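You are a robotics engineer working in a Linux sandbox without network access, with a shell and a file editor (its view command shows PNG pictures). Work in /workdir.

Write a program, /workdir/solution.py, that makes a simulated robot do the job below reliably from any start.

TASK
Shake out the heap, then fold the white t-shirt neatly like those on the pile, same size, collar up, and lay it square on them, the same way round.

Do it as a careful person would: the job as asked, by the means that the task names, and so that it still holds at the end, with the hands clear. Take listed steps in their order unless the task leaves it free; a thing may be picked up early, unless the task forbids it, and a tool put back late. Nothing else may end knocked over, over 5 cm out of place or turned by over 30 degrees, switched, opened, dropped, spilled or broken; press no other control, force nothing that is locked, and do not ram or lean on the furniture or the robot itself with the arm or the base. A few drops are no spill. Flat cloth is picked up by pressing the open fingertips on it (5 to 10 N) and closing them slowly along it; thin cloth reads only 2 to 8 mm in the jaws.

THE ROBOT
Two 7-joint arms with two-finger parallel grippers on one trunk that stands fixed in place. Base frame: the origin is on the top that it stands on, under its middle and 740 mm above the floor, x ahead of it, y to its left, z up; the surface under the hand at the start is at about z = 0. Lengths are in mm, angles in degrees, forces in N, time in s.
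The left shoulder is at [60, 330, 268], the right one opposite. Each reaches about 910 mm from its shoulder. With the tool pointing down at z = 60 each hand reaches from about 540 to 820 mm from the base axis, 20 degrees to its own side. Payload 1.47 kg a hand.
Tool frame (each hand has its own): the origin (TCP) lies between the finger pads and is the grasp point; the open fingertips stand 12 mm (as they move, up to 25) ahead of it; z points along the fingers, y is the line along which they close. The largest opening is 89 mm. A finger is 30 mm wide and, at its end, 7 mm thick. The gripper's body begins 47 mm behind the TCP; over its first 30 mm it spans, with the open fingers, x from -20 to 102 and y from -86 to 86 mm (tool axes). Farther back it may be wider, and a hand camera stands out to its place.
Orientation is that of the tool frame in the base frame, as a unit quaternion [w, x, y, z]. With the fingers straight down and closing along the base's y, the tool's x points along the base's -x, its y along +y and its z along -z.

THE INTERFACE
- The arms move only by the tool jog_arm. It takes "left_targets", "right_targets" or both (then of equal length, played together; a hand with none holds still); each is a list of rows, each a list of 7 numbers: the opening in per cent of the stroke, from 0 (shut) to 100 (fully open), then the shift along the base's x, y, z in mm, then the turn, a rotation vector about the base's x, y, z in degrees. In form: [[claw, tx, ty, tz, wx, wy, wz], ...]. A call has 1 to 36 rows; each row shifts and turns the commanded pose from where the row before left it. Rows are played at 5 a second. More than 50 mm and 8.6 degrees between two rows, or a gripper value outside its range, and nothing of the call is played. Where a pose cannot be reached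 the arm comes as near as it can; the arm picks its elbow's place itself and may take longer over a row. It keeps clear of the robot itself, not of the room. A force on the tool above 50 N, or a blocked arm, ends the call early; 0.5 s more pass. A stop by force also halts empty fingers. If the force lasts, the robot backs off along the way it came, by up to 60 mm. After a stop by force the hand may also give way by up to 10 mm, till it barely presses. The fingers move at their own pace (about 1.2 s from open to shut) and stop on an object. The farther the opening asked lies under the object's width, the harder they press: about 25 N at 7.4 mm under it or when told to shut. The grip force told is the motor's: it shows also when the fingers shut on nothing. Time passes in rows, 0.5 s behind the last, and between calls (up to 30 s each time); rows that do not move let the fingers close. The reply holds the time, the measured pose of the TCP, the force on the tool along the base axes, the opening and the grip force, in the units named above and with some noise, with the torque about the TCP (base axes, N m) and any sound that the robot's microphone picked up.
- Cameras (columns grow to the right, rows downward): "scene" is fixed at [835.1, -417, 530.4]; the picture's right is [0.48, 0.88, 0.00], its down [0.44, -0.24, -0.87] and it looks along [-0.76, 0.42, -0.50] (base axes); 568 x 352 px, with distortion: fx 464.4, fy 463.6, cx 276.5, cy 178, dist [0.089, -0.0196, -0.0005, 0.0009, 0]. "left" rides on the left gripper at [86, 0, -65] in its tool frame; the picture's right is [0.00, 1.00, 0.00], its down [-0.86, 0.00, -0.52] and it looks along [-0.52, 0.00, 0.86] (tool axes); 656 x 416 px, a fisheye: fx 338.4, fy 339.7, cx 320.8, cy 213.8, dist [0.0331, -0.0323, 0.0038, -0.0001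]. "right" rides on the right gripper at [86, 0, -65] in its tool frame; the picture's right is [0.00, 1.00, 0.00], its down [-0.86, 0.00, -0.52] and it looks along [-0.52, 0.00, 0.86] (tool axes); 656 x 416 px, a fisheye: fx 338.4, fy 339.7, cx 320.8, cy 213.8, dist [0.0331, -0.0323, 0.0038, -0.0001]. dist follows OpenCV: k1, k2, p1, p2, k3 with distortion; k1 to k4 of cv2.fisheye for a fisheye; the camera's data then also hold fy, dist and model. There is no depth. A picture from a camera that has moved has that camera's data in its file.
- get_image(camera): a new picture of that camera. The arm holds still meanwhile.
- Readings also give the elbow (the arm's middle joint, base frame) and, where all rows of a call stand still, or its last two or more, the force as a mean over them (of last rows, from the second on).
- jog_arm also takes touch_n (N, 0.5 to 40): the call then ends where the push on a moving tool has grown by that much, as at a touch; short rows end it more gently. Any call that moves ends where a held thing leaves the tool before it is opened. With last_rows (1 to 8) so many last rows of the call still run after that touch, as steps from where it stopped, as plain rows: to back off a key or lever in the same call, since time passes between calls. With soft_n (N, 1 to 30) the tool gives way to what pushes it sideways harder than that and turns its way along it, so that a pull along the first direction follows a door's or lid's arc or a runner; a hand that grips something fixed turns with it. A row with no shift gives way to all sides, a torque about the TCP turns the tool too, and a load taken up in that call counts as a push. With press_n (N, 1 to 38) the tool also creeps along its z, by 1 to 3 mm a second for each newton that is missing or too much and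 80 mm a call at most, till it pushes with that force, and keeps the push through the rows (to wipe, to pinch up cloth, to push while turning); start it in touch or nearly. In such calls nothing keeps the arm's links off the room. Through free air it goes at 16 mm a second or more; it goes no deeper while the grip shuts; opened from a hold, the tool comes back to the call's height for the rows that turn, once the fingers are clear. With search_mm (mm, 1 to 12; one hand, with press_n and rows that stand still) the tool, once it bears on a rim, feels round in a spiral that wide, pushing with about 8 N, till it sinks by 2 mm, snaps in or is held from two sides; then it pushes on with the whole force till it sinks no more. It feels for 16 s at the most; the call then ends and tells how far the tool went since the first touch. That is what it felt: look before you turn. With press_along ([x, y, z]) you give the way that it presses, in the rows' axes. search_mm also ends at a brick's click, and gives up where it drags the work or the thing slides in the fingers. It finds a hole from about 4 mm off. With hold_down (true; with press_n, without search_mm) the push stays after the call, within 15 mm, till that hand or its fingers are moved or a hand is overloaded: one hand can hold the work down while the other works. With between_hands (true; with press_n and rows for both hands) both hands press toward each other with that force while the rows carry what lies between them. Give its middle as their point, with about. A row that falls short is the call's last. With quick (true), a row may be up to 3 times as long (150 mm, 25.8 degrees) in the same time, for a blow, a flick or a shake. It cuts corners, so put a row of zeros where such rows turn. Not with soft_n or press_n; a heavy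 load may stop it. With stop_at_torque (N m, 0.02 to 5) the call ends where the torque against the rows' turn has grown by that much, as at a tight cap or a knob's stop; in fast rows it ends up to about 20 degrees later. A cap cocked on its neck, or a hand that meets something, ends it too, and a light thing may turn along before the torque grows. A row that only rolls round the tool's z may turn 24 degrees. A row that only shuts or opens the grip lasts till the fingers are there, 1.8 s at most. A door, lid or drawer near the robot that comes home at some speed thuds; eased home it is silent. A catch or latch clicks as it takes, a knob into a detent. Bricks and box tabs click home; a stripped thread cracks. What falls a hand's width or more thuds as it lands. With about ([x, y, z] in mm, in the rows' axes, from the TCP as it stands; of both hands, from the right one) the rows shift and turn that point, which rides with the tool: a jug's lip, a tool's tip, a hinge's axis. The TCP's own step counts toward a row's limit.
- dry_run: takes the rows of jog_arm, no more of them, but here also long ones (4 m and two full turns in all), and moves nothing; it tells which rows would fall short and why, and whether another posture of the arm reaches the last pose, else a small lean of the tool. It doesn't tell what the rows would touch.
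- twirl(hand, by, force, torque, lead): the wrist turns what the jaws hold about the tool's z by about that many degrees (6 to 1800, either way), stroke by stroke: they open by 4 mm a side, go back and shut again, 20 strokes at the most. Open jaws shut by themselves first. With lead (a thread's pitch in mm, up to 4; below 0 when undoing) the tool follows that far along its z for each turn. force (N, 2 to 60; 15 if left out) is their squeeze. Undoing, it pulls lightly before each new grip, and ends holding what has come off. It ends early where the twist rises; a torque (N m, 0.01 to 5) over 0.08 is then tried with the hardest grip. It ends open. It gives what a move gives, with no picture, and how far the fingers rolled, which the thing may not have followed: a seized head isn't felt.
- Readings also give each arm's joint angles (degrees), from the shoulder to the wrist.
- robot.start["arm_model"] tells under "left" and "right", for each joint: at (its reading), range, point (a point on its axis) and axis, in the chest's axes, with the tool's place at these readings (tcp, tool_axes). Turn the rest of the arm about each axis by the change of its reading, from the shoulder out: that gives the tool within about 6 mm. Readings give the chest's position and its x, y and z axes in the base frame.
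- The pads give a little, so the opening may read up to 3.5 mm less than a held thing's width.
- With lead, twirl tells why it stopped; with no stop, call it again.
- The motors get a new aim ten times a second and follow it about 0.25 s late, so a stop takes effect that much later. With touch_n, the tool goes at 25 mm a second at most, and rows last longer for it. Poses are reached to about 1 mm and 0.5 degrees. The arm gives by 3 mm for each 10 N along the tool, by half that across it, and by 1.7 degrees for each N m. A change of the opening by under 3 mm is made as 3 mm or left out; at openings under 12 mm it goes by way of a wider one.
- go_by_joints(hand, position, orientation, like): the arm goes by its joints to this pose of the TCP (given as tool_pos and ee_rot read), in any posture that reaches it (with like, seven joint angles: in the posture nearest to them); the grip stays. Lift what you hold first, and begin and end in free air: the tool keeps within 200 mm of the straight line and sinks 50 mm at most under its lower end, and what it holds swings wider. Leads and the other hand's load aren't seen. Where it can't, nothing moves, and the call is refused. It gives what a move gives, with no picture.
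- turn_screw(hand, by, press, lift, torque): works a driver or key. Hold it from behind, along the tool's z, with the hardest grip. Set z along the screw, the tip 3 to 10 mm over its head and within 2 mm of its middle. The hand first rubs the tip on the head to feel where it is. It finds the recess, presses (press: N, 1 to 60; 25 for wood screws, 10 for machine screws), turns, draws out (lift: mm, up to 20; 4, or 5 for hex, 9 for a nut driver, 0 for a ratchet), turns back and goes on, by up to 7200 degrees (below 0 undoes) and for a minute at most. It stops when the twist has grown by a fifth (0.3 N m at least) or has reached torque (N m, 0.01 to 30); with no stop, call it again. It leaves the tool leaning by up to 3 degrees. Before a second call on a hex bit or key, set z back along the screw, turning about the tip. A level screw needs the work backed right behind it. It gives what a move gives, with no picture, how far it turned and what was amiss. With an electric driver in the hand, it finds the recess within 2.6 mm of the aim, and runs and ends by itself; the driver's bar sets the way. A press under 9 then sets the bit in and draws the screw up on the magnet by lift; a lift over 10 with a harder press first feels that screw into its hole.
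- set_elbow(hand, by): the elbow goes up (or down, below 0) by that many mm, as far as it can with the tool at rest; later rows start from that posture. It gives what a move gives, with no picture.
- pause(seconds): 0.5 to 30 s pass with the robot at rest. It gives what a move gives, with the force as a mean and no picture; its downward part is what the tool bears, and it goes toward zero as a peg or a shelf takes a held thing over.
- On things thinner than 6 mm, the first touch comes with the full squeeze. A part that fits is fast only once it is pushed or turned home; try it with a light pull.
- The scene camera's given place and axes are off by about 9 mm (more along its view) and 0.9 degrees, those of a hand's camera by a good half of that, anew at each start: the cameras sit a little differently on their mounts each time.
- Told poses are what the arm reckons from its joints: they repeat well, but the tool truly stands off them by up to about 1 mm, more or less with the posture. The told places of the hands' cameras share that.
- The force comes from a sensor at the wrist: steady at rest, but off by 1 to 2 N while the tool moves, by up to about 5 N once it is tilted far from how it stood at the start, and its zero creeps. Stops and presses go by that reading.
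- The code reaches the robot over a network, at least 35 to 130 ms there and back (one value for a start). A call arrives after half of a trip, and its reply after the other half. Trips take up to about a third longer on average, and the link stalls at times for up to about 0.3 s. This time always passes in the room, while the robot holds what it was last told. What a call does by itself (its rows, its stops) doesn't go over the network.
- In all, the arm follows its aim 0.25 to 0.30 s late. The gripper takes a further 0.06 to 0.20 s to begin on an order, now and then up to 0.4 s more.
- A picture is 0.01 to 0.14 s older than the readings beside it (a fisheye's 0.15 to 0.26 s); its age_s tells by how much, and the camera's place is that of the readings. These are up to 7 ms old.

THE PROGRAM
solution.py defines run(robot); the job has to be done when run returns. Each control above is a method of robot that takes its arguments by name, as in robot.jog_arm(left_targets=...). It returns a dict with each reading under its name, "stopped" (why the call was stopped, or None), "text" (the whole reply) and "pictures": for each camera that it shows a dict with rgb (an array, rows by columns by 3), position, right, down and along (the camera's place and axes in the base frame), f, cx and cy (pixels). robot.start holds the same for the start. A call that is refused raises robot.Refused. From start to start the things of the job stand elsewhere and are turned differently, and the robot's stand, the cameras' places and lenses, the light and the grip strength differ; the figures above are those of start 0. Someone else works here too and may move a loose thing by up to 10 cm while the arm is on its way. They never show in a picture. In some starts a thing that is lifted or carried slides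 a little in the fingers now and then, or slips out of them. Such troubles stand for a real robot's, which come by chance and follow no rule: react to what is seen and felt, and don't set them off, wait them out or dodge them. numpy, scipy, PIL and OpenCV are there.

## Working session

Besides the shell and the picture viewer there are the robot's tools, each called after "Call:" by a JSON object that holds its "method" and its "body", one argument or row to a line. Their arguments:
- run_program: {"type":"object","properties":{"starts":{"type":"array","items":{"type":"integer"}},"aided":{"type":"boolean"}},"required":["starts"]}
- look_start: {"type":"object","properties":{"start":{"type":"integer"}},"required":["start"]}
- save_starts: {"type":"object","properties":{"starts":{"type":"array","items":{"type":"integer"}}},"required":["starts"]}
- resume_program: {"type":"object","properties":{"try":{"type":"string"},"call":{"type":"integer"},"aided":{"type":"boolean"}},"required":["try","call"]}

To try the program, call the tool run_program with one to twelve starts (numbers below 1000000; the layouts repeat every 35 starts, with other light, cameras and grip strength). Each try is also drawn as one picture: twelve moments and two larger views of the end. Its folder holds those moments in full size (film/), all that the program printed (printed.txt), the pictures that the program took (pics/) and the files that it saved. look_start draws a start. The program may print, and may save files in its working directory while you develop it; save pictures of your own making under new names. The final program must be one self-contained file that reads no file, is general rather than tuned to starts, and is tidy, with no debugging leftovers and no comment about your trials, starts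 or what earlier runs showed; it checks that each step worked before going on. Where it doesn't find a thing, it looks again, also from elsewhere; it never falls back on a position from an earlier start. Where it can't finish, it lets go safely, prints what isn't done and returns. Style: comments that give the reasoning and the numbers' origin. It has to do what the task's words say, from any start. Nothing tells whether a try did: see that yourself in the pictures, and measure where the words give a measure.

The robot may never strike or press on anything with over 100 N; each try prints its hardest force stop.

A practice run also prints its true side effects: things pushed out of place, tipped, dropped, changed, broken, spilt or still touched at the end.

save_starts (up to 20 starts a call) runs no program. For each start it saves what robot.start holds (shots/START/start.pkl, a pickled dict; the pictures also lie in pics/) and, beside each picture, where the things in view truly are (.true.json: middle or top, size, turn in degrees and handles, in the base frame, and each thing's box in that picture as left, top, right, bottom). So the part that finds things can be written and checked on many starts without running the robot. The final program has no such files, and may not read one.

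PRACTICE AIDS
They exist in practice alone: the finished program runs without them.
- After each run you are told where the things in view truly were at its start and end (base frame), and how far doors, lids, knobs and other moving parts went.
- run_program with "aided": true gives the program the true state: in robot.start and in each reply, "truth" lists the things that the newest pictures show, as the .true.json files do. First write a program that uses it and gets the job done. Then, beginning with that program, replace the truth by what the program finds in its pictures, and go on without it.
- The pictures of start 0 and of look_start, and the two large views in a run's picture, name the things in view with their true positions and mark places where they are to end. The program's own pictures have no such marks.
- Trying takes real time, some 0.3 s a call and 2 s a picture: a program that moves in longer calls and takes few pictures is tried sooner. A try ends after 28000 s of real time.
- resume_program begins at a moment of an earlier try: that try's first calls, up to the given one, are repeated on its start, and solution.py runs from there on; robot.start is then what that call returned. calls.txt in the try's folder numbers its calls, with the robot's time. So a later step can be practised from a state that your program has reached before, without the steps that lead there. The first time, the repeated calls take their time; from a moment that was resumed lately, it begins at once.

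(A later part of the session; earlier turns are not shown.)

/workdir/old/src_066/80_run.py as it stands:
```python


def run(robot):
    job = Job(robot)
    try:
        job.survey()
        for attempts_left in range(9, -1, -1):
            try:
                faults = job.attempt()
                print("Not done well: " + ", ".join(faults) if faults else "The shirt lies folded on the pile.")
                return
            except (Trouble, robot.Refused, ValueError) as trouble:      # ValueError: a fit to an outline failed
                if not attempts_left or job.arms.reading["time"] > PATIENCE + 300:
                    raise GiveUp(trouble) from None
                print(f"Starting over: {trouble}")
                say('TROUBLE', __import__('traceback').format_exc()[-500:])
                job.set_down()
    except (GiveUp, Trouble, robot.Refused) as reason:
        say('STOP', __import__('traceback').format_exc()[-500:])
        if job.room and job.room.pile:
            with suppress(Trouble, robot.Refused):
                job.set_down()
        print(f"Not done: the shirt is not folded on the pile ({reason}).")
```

```bash
cd /workdir; wc -l src/*.py; cat dev/mk.sh; cat dev/var.py; cat src/70_job.py
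```

```text
    53 src/10_base.py
   147 src/20_vision.py
   216 src/30_room.py
   251 src/35_cloth.py
   214 src/40_model.py
   487 src/45_plans.py
   169 src/50_arms.py
   499 src/70_job.py
    26 src/80_run.py
  2062 total
#!/bin/sh
cd /workdir; cat src/*.py dev/logp.py "$@" > solution.py; python3 -m py_compile solution.py

PATIENCE=1100
_look=Job.look
def _look2(self,*a):
    if self.arms.reading['time']>(1600 if a else 1350): raise GiveUp('dev cut')
    return _look(self,*a)
Job.look=_look2


# ---------------------------------------------------------------- the job
PATIENCE = 1500.0       # s; until then, a result that is not neat is done over
# Ways out for opened hands, as (run, rise). On the second, the rear finger strokes the pinch's pleat flat.
LEAVING, STROKING = ((12, 10), (20, 95)), ((30, 1), (42, 8), (45, 95))


class Job:
    def __init__(self, robot):
        self.arms = Arms(robot)
        self.room = self.eye = None
        self.misses = 0         # pinches in a row that took nothing; the next takes more
        self.mount = {hand: np.zeros(6) for hand in HANDS}

    # ------------------------------------------------------------ looking
    def shot(self, hand):
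        return Shot(self.arms.picture(hand), self.arms.poses(), hand, self.mount[hand])

    def pile_in(self, shot):
        return find_pile(Map(shot, PILE_TOP, self.room.table), self.room.table)

    def views(self, *places):
        """Shots from those of the places (arguments of `view`) that the arm can get to."""
        for place in places:
            with suppress(Trouble):
                yield self.view(*place)

    def survey(self):
        """Finds the table, what stands on it and round it, and the true place of one hand's camera."""
        self.arms.take_view_posture()
        shots = {hand: self.shot(hand) for hand in HANDS}
        self.room = self.arms.room = Room(list(shots.values()))
        pile = self.pile_in(shots["left"]) or self.pile_in(shots["right"])
        for self.eye in HANDS:
            y = SHOULDER[self.eye][1]
            pile = pile or next(filter(None, map(self.pile_in, self.views([[330, y]], [[400, y / 2], 520]))), None)
        if not pile:
            raise GiveUp("the pile is not to be seen")
        self.room.set_pile(pile)
        # The hand nearer to the pile will take the shirt there, and its camera does the looking.
        self.eye = pile.hand
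        if not self.calibrate(shots[self.eye]):
            self.calibrate(self.look_at_pile())
        # Leaning back, the camera sees the table's rear edge.
        back = list(islice(self.views([[330, 0], 500, -8], [[360, SHOULDER[self.eye][1] / 3], 500, -8]), 1))
        shot = self.view([300, 0])
        self.room = self.arms.room = Room([shot, *back, shots[self.eye].remounted(self.mount[self.eye])])
        self.room.set_pile(self.pile_in(shot) or pile)

    def hold_eye(self, pose):
        """Takes the eye's hand to a pose and the other arm as far from it as it goes; tells if it can."""
        pose = eased(self.eye, pose, self.room)
        options = [{self.eye: pose, OTHER[self.eye]: rest} for rest in rests(OTHER[self.eye], self.room)]
        gaps = [clearance({hand: np.array([poses[hand]] * 2) for hand in HANDS}, self.room).min() for poses in options]
        for poses, gap in zip(options, gaps):
            if gap > max(SAFE_GAP, min(max(gaps), AMPLE_GAP) - 5):
                self.arms.travel(poses)
                if self.arms.claw[self.eye] < 100:      # wide open, the fingers hide least
                    self.arms.set_claws([self.eye], 100)
                return True
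        return False

    def view(self, point, height=630, lean=25):
        """A shot from over this point; leaning by 31 degrees, the camera would look straight down.

        Where the arm would have to lean far to get that high, it stays lower."""
        poses = np.array([[*point, min(height, most), 180, lean, 0] for most in (630, 560, 490)], float)
        strain = np.maximum(norm(eased(self.eye, poses, self.room) - poses), 20)
        if not self.hold_eye(poses[strain.argmin()]):
            raise Trouble("the arms cannot get into place for a look")
        return self.shot(self.eye)

    def calibrate(self, first):
        """Fits the eye's mount to the pile's print, seen in this shot and more; tells if it could."""
        hand, side = self.eye, -np.sign(SHOULDER[self.eye][1])
        ink = (self.pile_in(first) or self.room.pile).ink
        out = heading(hand, ink)
        sightings = [(first, print_dots(first, ink))]
        # Views near and far, with the hand turned both ways and the print in different parts
        # of the picture: (turn, height, shift toward the middle, shift outward, lean).
        for turn, height, inward, outward, lean in ((90, 400, 240, 0, 25), (90, 150, 120, 0, 0),
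                                                    (-45, 150, 0, 0, 0), (-90, 380, 0, 80, 0)):
            point = ink + inward * way(out + 90 * side) + outward * way(out)
            if self.hold_eye([*point, height, heading(hand, point) + 180 + side * turn, *(lean * way(out))]):
                shot = self.shot(hand)
                sightings.append((shot, print_dots(shot, ink)))
        count = max(len(dots) for _, dots in sightings)
        sightings = [(shot, dots) for shot, dots in sightings if len(dots) == count]
        mount = camera_mount(sightings) if count > 1 and len(sightings) > 2 else None
        say('calib', len(sightings), count, FITS and np.round(FITS[-1].x[:7], 1).tolist(), FITS and float(np.abs(FITS[-1].fun).max()))
        if mount is not None:
            self.mount[hand] = mount
        return mount is not None

    def note_pile(self, shot, least=0.0):
        """Updates the pile's place, if the shot shows it bare and at least this far from the known one."""
        known, pile = self.room.pile, self.pile_in(shot)
        if pile and abs(pile.light - known.light) < 0.12 and abs(pile.width / known.width - 1) < 0.05 \
                and abs(pile.length / known.length - 1) < 0.05:
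            moved = norm(pile.corners() - known.corners()).max()
            if moved >= least:
                self.room.set_pile(pile)
            if moved > 20:
                self.room.places = self.room.landings = None

    def look(self, height=6):
        """The shirt as it lies now; if it is not all in view, from other places too."""
        found, points = [], [[300, 0], [330, -200], [330, 200]]
        for count in range(3):
            with suppress(Trouble):
                shot = self.view(points[count])
                self.note_pile(shot, 12)
                cloth = Cloth(Map(shot, height, self.room.table), self.room)
                if len(cloth.hidden) < 20:      # 15 mm of its outline
                    return cloth
                found.append(cloth)
                # Halfway toward what is hidden, then right over it.
                aims = np.linspace(cloth.middle, cloth.hidden.mean(0), 3) - [40, 0]
                points[count + 1:] = np.clip(aims, [240, -230], [400, 230])[count + 1:]
        if not found:
            raise Trouble("the white shirt is not to be seen")
        return min(found, key=lambda cloth: len(cloth.hidden))

    def look_at_pile(self):
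        return self.view(self.room.pile.frame.origin - [30, 0], 480)

    # ------------------------------------------------------------ handling
    def pinch(self, plan, gape=44, least=1.0):
        """Sets the plan's hands on the cloth, this wide open (mm), and gathers at least so much of it."""
        if not plan:
            raise Trouble("the arms cannot do the next step where the shirt lies")
        hands = list(plan.start)
        say('  pinch', float(plan.worth), *[(h[0], np.round(p).astype(int).tolist()) for h, p in plan.start.items()])
        try:
            self.arms.travel(plan.over)
            self.arms.set_claws(hands, min(gape + 8 * self.misses, 84) / STROKE * 100)
            self.arms.move([plan.start])
            press = dict(press_n=7, press_along=[0, 0, -1])
            for _ in range(3):      # each call sinks by some 25 mm
                self.arms.jog({hand: [STILL] * 7 for hand in hands}, **press)
                if all(self.arms.force(hand)[2] > 3 for hand in hands):
                    break
            for _ in range(3):      # a fold that pops out of the closing jaws ends the call
                with suppress(Slipped):
                    self.arms.set_claws(hands, 0, **press)
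                    break
        except Trouble:
            self.room.shunned += plan.start.values()
            raise
        if not all(self.arms.holds(hand, least) for hand in hands):
            self.misses += 1
            self.arms.set_claws(hands, 35)
            self.arms.rise(hands)
            raise Missed("a pinch took no cloth")
        self.misses = 0
        return hands

    def check_hold(self, hands):
        if not all(map(self.arms.holds, hands)):
            raise Slipped("the shirt slipped out of a hand")

    def carry(self, stops, step=46.0):
        try:
            self.arms.move(stops, step)
        except Trouble:
            if all(map(self.arms.holds, stops[-1])):        # not a slip, so the way is at fault
                self.room.shunned += stops[-1].values()
            raise
        self.check_hold(stops[-1])

    def let_go(self, hands, away, way_out):
        """Opens a little and leaves in the direction `away`, off the cloth's edge, by (run, rise)."""
        self.arms.set_claws(hands, 35)
        poses = self.arms.poses()
        for share in (1, 0.6, 0):       # less far, if something is in the way
            stops = [{hand: poses[hand] + [*(share * run * way(away)), rise, 0, 0, 0] for hand in hands}
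                     for run, rise in way_out]
            stops[-1] = {hand: eased(hand, pose, self.room) for hand, pose in stops[-1].items()}
            gaps = clearance(tracks_through(poses, stops), self.room)
            if gaps.min() > min(gaps[0], 0) - 8:
                break
        try:
            self.arms.move(stops)
        except Trouble:                 # the cloth is laid all the same
            self.arms.rise(hands)

    def set_down(self):
        """After a mishap: whatever is still held goes down on the table, and the hands open."""
        holding = [hand for hand in HANDS if self.arms.holds(hand) and self.arms.pose(hand)[2] > HOVER + 20][:1]
        self.arms.set_claws([hand for hand in HANDS if hand not in holding], 50)
        for hand in holding:
            point = GRID.reshape(-1, 2)[self.room.workable.argmax()]
            pose = eased(hand, [*point, HOVER, heading(hand, point) + 180, 0, 0], self.room)
            with suppress(Trouble):
                self.arms.travel({hand: pose, OTHER[hand]: rests(OTHER[hand], self.room)[0]})
            self.arms.set_claws([hand], 50)
        with suppress(Trouble):
            self.arms.rise(HANDS)

    def insist(self, faults):
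        """Starts over for any fault, as long as there is time for that."""
        if faults and self.arms.reading["time"] < PATIENCE:
            raise Trouble(", ".join(faults))

    def shake(self, hands, direction):
        """Quick strokes to and fro, which make folds and sleeves fall out."""
        poses = self.arms.poses()
        stroke = max((np.array([*(length * way(direction)), 0, 0, 0, 0]) for length in (70, -70)),
                     key=lambda shift: min(SAFE_GAP, clearance(
                         tracks_through(poses, [{hand: poses[hand] + shift for hand in hands}]), self.room).min()))
        self.arms.jog({hand: [stroke, STILL, -stroke, STILL] * 2 for hand in hands}, quick=True)
        self.check_hold(hands)

    def stretch(self, hands, longest):
        """Parts the hands until the cloth between them is taut (it gives about 0.1 N a mm)."""
        line = self.arms.pose(hands[0])[:2] - self.arms.pose(hands[1])[:2]
        span, line = norm(line), unit(line)
        while span < longest - 6:
            pull = (self.arms.force(hands[1]) - self.arms.force(hands[0]))[:2] @ line / 2
            if pull > 1.8:
                return span - 6
            step = min(16 if pull < 0.8 else 8, (longest - span) / 2)
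            poses = self.arms.poses()
            self.carry([{hand: eased(hand, poses[hand] + [*(side * step * line), 0, 0, 0, 0], self.room)
                         for hand, side in zip(hands, (1, -1))}])
            span += 2 * step
        return span

    def lay(self, plan, frame):
        """Lifts the shirt, stretches it if two hands hold it, shakes it and lays it down."""
        say('lay to', frame.origin, frame.angle)
        hands = self.pinch(plan)
        self.carry(plan.stops[:LIFTED])
        down = plan.stops[LIFTED:]
        if len(hands) == 2:
            line = down[-1]["left"][:2] - down[-1]["right"][:2]
            short = np.array([*((norm(line) - self.stretch(hands, norm(line))) * unit(line)), 0, 0, 0, 0])
            say('  span', float(norm(line) - norm(short)))
            # The hands share what the cloth is shorter than planned; evenly, if there is room for that.
            ways = [[{hand: eased(hand, stop[hand] + share * short, self.room) for hand, share in zip(HANDS, (-left, 1 - left))}
                     for stop in down] for left in (0.5, 0.25, 0.75, 0, 1)]
            down = max(ways, key=lambda stops: min(0, clearance(tracks_through(self.arms.poses(), stops), self.room).min()))
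        self.shake(hands, frame.angle)
        self.carry(down)
        self.let_go(hands, frame.angle, STROKING)
        return frame

    def handle(self, plan, gape, least=1.0, way_out=LEAVING):
        """Pinches, follows a plan, and leaves in the direction of its last move."""
        hands = self.pinch(plan, gape, least)
        self.carry(plan.stops, 38)
        self.let_go(hands, last_direction(plan), way_out)

    def plan_ahead(self, folding=False):
        """Works out, backward from the pile, where the steps before can take place."""
        room = self.room
        if not room.landings:
            room.stations = stations(room)
            room.landings = landings(room)
        if folding and room.landings and not room.places:
            room.places = folding_places(room)
        if not room.landings or folding and not room.places:
            raise GiveUp("there is no room to fold the shirt and take it to the pile")

    # ------------------------------------------------------------ shaking out
    def draw_out(self, spots):
        """Lifts the shirt by one tip, shakes it and draws it out; what hung lowest then trails."""
        hang = 550      # from a hem corner to the far sleeve
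        frames = layings([(0, 15), (0, 60 - hang), (0, 10 - hang)], oblong(90, 120, 400),
                         [(-60, -hang - 50), (60, -hang - 50)], self.room)
        for spot in spots:
            hands = [hand for hand in HANDS if plan_for({hand: (spot, [])}, self.room)]
            found = best_laying(frames[:80], lambda frame: best_of(
                dragging_plan(hand, spot, hang, frame, self.room) for hand in hands))
            if found:
                return self.lay(*found)
        raise GiveUp("no part of the shirt can be reached")

    def spread(self, cloth, tips):
        """Lays the shirt from two of its tips, stretched; gives the frame, or None if it cannot."""
        hang = 370      # under the line between two corners
        spots = [cloth.spot(tip) for tip in tips]
        pairs = hand_orders(spots, self.room)
        for span in (540, 480):     # the diagonal; failing room for that, from sleeve to sleeve
            frames = layings([(span / 2 - 15, 20), (15 - span / 2, 20), (150, 20 - hang), (-150, 20 - hang)],
                             oblong(160, 30, hang), curtain(hang), self.room)
            found = best_laying(frames, lambda frame: best_of(
                laying_plan(pair, span, hang, frame, self.room) for pair in pairs), 12)
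            if found:
                return self.lay(*found)
        return None

    def can_fold(self, shirt, laid, layings_made):
        """Whether the shirt lies well enough for what follows, or nearly as well as it can.
        From the third laying on, less and less is asked for."""
        self.plan_ahead(folding=True)
        ease = ease_of_folding(shirt, self.room)
        say('  ease', float(ease), 'best', float(self.room.places[0][0]))
        if ease > min(self.room.places[0][0] - 20, -30) - 8 * max(layings_made - 2, 0):
            return True
        # The place where it was laid has proved to forgive too little.
        self.room.places = sorted(((worth - 12 * (frame is laid), frame, sides) for worth, frame, sides in self.room.places),
                                  key=lambda place: -place[0])
        return False

    def lay_by_hem(self, cloth, shirt, face_up):
        """Lays the shirt out by its hem, face down if its face is known. Gives the frame, or
        None if it cannot, and whether the face is up afterwards."""
        self.plan_ahead(folding=True)
        spots, places = cloth.hem_spots(shirt), self.room.places
        good = [place for place in places if place[0] > places[0][0] - 15]
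        say('hem', shirt.origin, shirt.angle, 'face_up', face_up, 'ink', len(cloth.ink), len(good), len(places))
        for choice, planner in product((good, places[len(good):]), (hem_laying, hem_shifting)):
            found = choice and planner(spots, shirt.angle, face_up, choice, self.room)
            if found:
                plan, frame, turns = found
                say('  by', planner.__name__, choice is good, 'turns', turns)
                return self.lay(plan, frame), None if face_up is None else face_up != turns
        return None, None

    def shake_out(self):
        """Gets the shirt to lie flat and face down where it can be folded.

        What hangs lowest from one tip is a corner. Stretched between two tips, the shirt shows
        a sleeve, and stretched from that, the other one. Laid from both sleeves, it shows its
        hem, and laid from the hem, it lies flat."""
        laid, face_up, done, self.misses = None, None, [], 0
        while len(done) < 16 and self.misses < 6:
            cloth = self.look()
            shirt, likeness = find_hem(cloth, laid)
            say('state', float(likeness), done)
            if likeness > 0.86 and cloth.longer(shirt) > -40:       # nothing is folded over the print
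                face_up = len(cloth.ink) > 40
                if cloth.lies_flat(shirt) and not face_up and self.can_fold(shirt, laid, done.count("hem")):
                    return shirt
            with suppress(Missed):
                step, frame = "hem", None
                if likeness > 0.86 and done[-6:] != ["hem"] * 6 and self.misses < 3:
                    frame, face_up = self.lay_by_hem(cloth, shirt, face_up)
                if not frame:
                    face_up = None
                    step, frame = self.unfold(cloth, laid, done)
                laid = frame
                done.append(step)
        raise Trouble("the shirt does not come to lie flat")

    def unfold(self, cloth, laid, done):
        """Spreads the shirt or draws it out, as the last laying allows; gives which, and the frame."""
        tips = []
        if laid:
            drawn = done[-1] == "draw"
            tips.append(cloth.farthest(laid.angle + 180) if drawn else cloth.sleeve(laid))
            ends = [cloth.farthest(laid.angle + turn) for turn in ((0,) if drawn else (70, -70))]
            other = max(ends, key=lambda end: norm(end - tips[0]))
            say('  tips', float(norm(tips[0] - other)))
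            # Drawn out to less than 400 mm, the shirt still clings together.
            loose = not drawn or norm(tips[0] - other) > 400 or done[-2:] == ["draw"] * 2
            if loose and "draw" in done[-8:] and done[-5:] != ["spread"] * 5 and self.misses < 2:
                frame = self.spread(cloth, [tips[0], other])
                if frame:
                    return "spread", frame
        spots = cloth.spots_on_pile() + [cloth.spot(tip) for tip in tips + cloth.tips()]
        skipped = self.misses // 2 % len(spots)
        return "draw", self.draw_out(spots[skipped:] + spots[:skipped])

    # ------------------------------------------------------------ folding
    def persist(self, step, shirt, height):
        """Looks and does a step, again if a pinch takes nothing; someone may have moved the shirt."""
        for _ in range(3):
            with suppress(Missed):
                return step(self.look(height), shirt)
        raise Trouble("the fingers get no hold of the shirt")

    def half_width(self):
        """Of the shirt with its sides folded in; the steps that follow widen it a little."""
        return (self.room.pile.width - 9) / 2

    def fold_side(self, cloth, shirt, side, line):
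        """Folds in a side with its sleeve, about the line |u| = `line`."""
        u, v = shirt.of(cloth.edge)
        sleeve = np.clip(v[np.argmax(np.where(v > 260, side * u + 0.1 * v, -np.inf))] - 12, 335, 385)
        corner = cloth.ends(shirt, side * (cloth.side(shirt, side, [40]) - 25))[0][0] + 20
        tip, edge = cloth.side(shirt, side, [sleeve, corner]) - [10, 6]
        say('flap', side, np.array([tip, sleeve, edge, corner]), line)
        # Closing the fingers draws the whole shirt toward them, by 7 mm at the sleeve and 16 at the hem.
        # Where the hands have no room at the very tips, they take the cloth farther in.
        plans = ((flap_plan(shirt, side, [(min(tip, most), sleeve), (edge, corner + up)], line + np.array([7, 16]),
                            self.room), cost) for most, up, cost in ((250, 0, 0), (210, 0, 15), (190, 25, 25)))
        self.handle(best_of(costing(plan, cost) for plan, cost in plans), 44)
        return shirt

    def fold_first_side(self, cloth, shirt):
        hem = cloth.along_sides(shirt, (1, -1), 250)[0]
        return self.fold_side(cloth, Frame(hem.origin, angle_of(cloth.neck(hem) - hem.origin)), 1, self.half_width())

    def fold_second_side(self, cloth, shirt):
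        """Parallel to the first; where that is off, width and collar share the error."""
        edge, strays = cloth.along_sides(shirt, (1,), 430)
        shirt = Frame(edge.at(-self.half_width(), 0), edge.angle)
        neck = shirt.of(cloth.neck(shirt))[0]
        say('one flap: stray', float(np.ptp(strays)), 'neck', float(neck), 'other side', cloth.side(shirt, -1, [40, 240]))
        if np.ptp(strays) > 25 or abs(neck) > 25 or not abs(cloth.side(shirt, -1, [40])[0] - HALF_BODY) < 35:
            raise Trouble("the first side is not folded in straight")
        return self.fold_side(cloth, shirt, -1, self.half_width() - neck / 4)

    def fold_hem(self, cloth, shirt):
        """Turns the hem's half over onto the collar's, which is limp and would not stay smooth."""
        pile = self.room.pile
        shirt, edges = cloth.along_sides(shirt, (1, -1), 430)
        widths, (neck, length) = edges[0] - edges[1], shirt.of(cloth.neck(shirt))
        say('strip', widths[::3], 'neck', float(neck), 'len', float(length))
        if widths.max() > pile.width + 45 or abs(length - SHIRT_LENGTH) > 35:
            raise Trouble("the second side is not folded in")
        if widths.max() > pile.width + 20 or abs(np.median(widths) - pile.width + 8) > 17 or abs(neck) > 20:
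            self.insist(["the sides are not folded in evenly"])
        across = edges[:, 0] + [-17, 17]
        places = list(zip(across, cloth.ends(shirt, across)[0] + 17))
        self.handle(halving_plan(shirt, places, length + OVERSHOOT, self.room), 58, 2.95)
        return shirt

    def roll_over(self, cloth, shirt):
        """Brings front and collar to the top. A pinch that reads under 4 mm has not all layers."""
        folded = Folded(cloth, shirt.angle)
        if abs(folded.length - SHIRT_LENGTH / 2) > 50:
            raise Trouble("the hem is not folded over")
        self.plan_ahead()
        self.handle(best_rolling(folded, self.room), 44, 4, ((12, 6), (25, 8), (28, 95)))
        return Frame(folded.frame.origin, folded.frame.angle + 180)

    # ------------------------------------------------------------ stacking
    def carry_folded(self, plan, folded):
        """A pinch that reads under 6.3 mm mostly has only one half, and the shirt would unfold."""
        hands = self.pinch(plan, folded.gape, 6.3 - 0.5 * self.misses)
        away = last_direction(plan)
        # Cloth that the jaws have spanned but not gathered hangs down with the rest, and a short
        # shirt keeps its pleats. The last stops make up for both, by a fit to measured layings.
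        for hand in hands:
            slack = 0.43 * (folded.gape - 68) - 3.9 * (self.arms.width(hand) - 7.6) + 0.35 * (folded.length - 230)
            for stop, share in zip(plan.stops[-4:], (0.6, 1, 1, 1)):
                shift = share * np.clip(slack, -22, 15) * way(away)
                stop[hand] = eased(hand, stop[hand] + [*shift, 0, 0, 0, 0], self.room)
        if plan.swing:
            self.carry(plan.stops[:4], 38)
            self.carry(plan.stops[4:4 + plan.swing], 140)
        self.carry(plan.stops[4 + plan.swing if plan.swing else 0:], 38)
        self.let_go(hands, away, STROKING)

    def stack(self, cloth, shirt):
        """Carries the shirt onto the pile; first to a better place, if the arms need that."""
        for may_stage in (True, True, False):
            folded = Folded(cloth, shirt.angle)
            self.insist(folded.faults(self.room.pile, 6))
            folded.find_holds(5 * self.misses)
            self.note_pile(self.look_at_pile())
            self.plan_ahead()
            direct = stacking_plan(folded, self.room)
            staged, station = staging_plan(folded, self.room) if may_stage else (None, None)
            plan = best_of([direct, staged])
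            say('stack', direct and float(direct.worth), plan and float(plan.worth))
            self.carry_folded(plan, folded)
            if plan is direct:
                return
            cloth, shirt.angle = self.look(16), station.angle

    def square_up(self):
        """Looks at the shirt on the pile and lays it anew if it is off; gives what is still amiss."""
        pile = self.room.pile
        for tries_left in (2, 1, 0):
            shot = self.look_at_pile()
            under, cloth = (Cloth(Map(shot, PILE_TOP + rise, self.room.table), self.room, True) for rise in (0, 14))
            frame = pile_under(under.view, under.mask, pile)
            if frame is not pile.frame:
                say('pile was', pile.frame.origin, pile.frame.angle, 'now', frame.origin, frame.angle)
                pile.frame, self.room.landings = frame, None
                self.room.set_pile(pile)
            folded = Folded(cloth, pile.frame.angle)
            faults, square = folded.faults(pile), folded.lies_square(pile)
            if not tries_left or faults or square:
                break
            self.plan_ahead()
            folded.find_holds(5 * self.misses)
            plan = stacking_plan(folded, self.room)
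            if not plan:
                break
            with suppress(Missed):
                self.carry_folded(plan, folded)
        return faults + ([] if square else ["it does not lie square on the pile"])

    def attempt(self):
        """The whole job, from any state of the shirt; gives what is still amiss."""
        shirt = self.shake_out()
        # Each step checks the one before; the outline lies higher with each fold.
        for step, height in ((self.fold_first_side, 6), (self.fold_second_side, 8), (self.fold_hem, 10),
                             (self.roll_over, 16), (self.stack, 16)):
            shirt = self.persist(step, shirt, height)
        faults = self.square_up()
        self.insist(faults)
        return faults
```

```bash
cd /workdir; cat src/80_run.py; cat src/10_base.py
```

```text
def run(robot):
    job = Job(robot)
    # An outline of an unforeseen shape makes the fits to it raise the last three.
    setbacks = (Trouble, robot.Refused, ValueError, TypeError, IndexError)
    try:
        job.survey()
        for attempts_left in range(11, -1, -1):
            try:
                faults = job.attempt()
                print("Not done well: " + ", ".join(faults) if faults else "The shirt lies folded on the pile.")
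                return
            except setbacks as trouble:
                if not attempts_left or job.arms.reading["time"] > PATIENCE + 300:
                    raise
                print(f"Starting over: {trouble}")
                say('TROUBLE', __import__('traceback').format_exc()[-500:])
                with suppress(*setbacks):
                    job.set_down()
    except (GiveUp, *setbacks) as reason:
        say('STOP', __import__('traceback').format_exc()[-500:])
        if job.room and job.room.pile:
            with suppress(*setbacks):
                job.set_down()
        print(f"Not done: the shirt is not folded on the pile ({reason}).")
from collections import namedtuple
from contextlib import suppress
from functools import cache
from heapq import heappop, heappush
from itertools import accumulate, islice, product, takewhile

import cv2
import numpy as np
from scipy import ndimage as ndi
from scipy.optimize import least_squares
from scipy.spatial.transform import Rotation

HANDS = ("left", "right")
OTHER = {"left": "right", "right": "left"}


class Trouble(Exception):
    """A step did not work; the shirt may be in any state and has to be looked at again."""


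class Missed(Trouble):
    """A pinch took nothing, so the shirt still lies as it did."""


class Slipped(Trouble):
    """Cloth left the jaws."""


class GiveUp(Exception):
    """The job cannot be finished."""


def way(angle):
    """Unit vector on the table for an angle in degrees."""
    a = np.radians(angle)
    return np.stack([np.cos(a), np.sin(a)], -1)


def angle_of(v):
    v = np.asarray(v)
    return np.degrees(np.arctan2(v[..., 1], v[..., 0]))


def wrap(angle, period=360):
    return (angle + period / 2) % period - period / 2


def norm(v):
    return np.linalg.norm(v, axis=-1)


def unit(v):
    return v / (norm(v)[..., None] + 1e-9)
```

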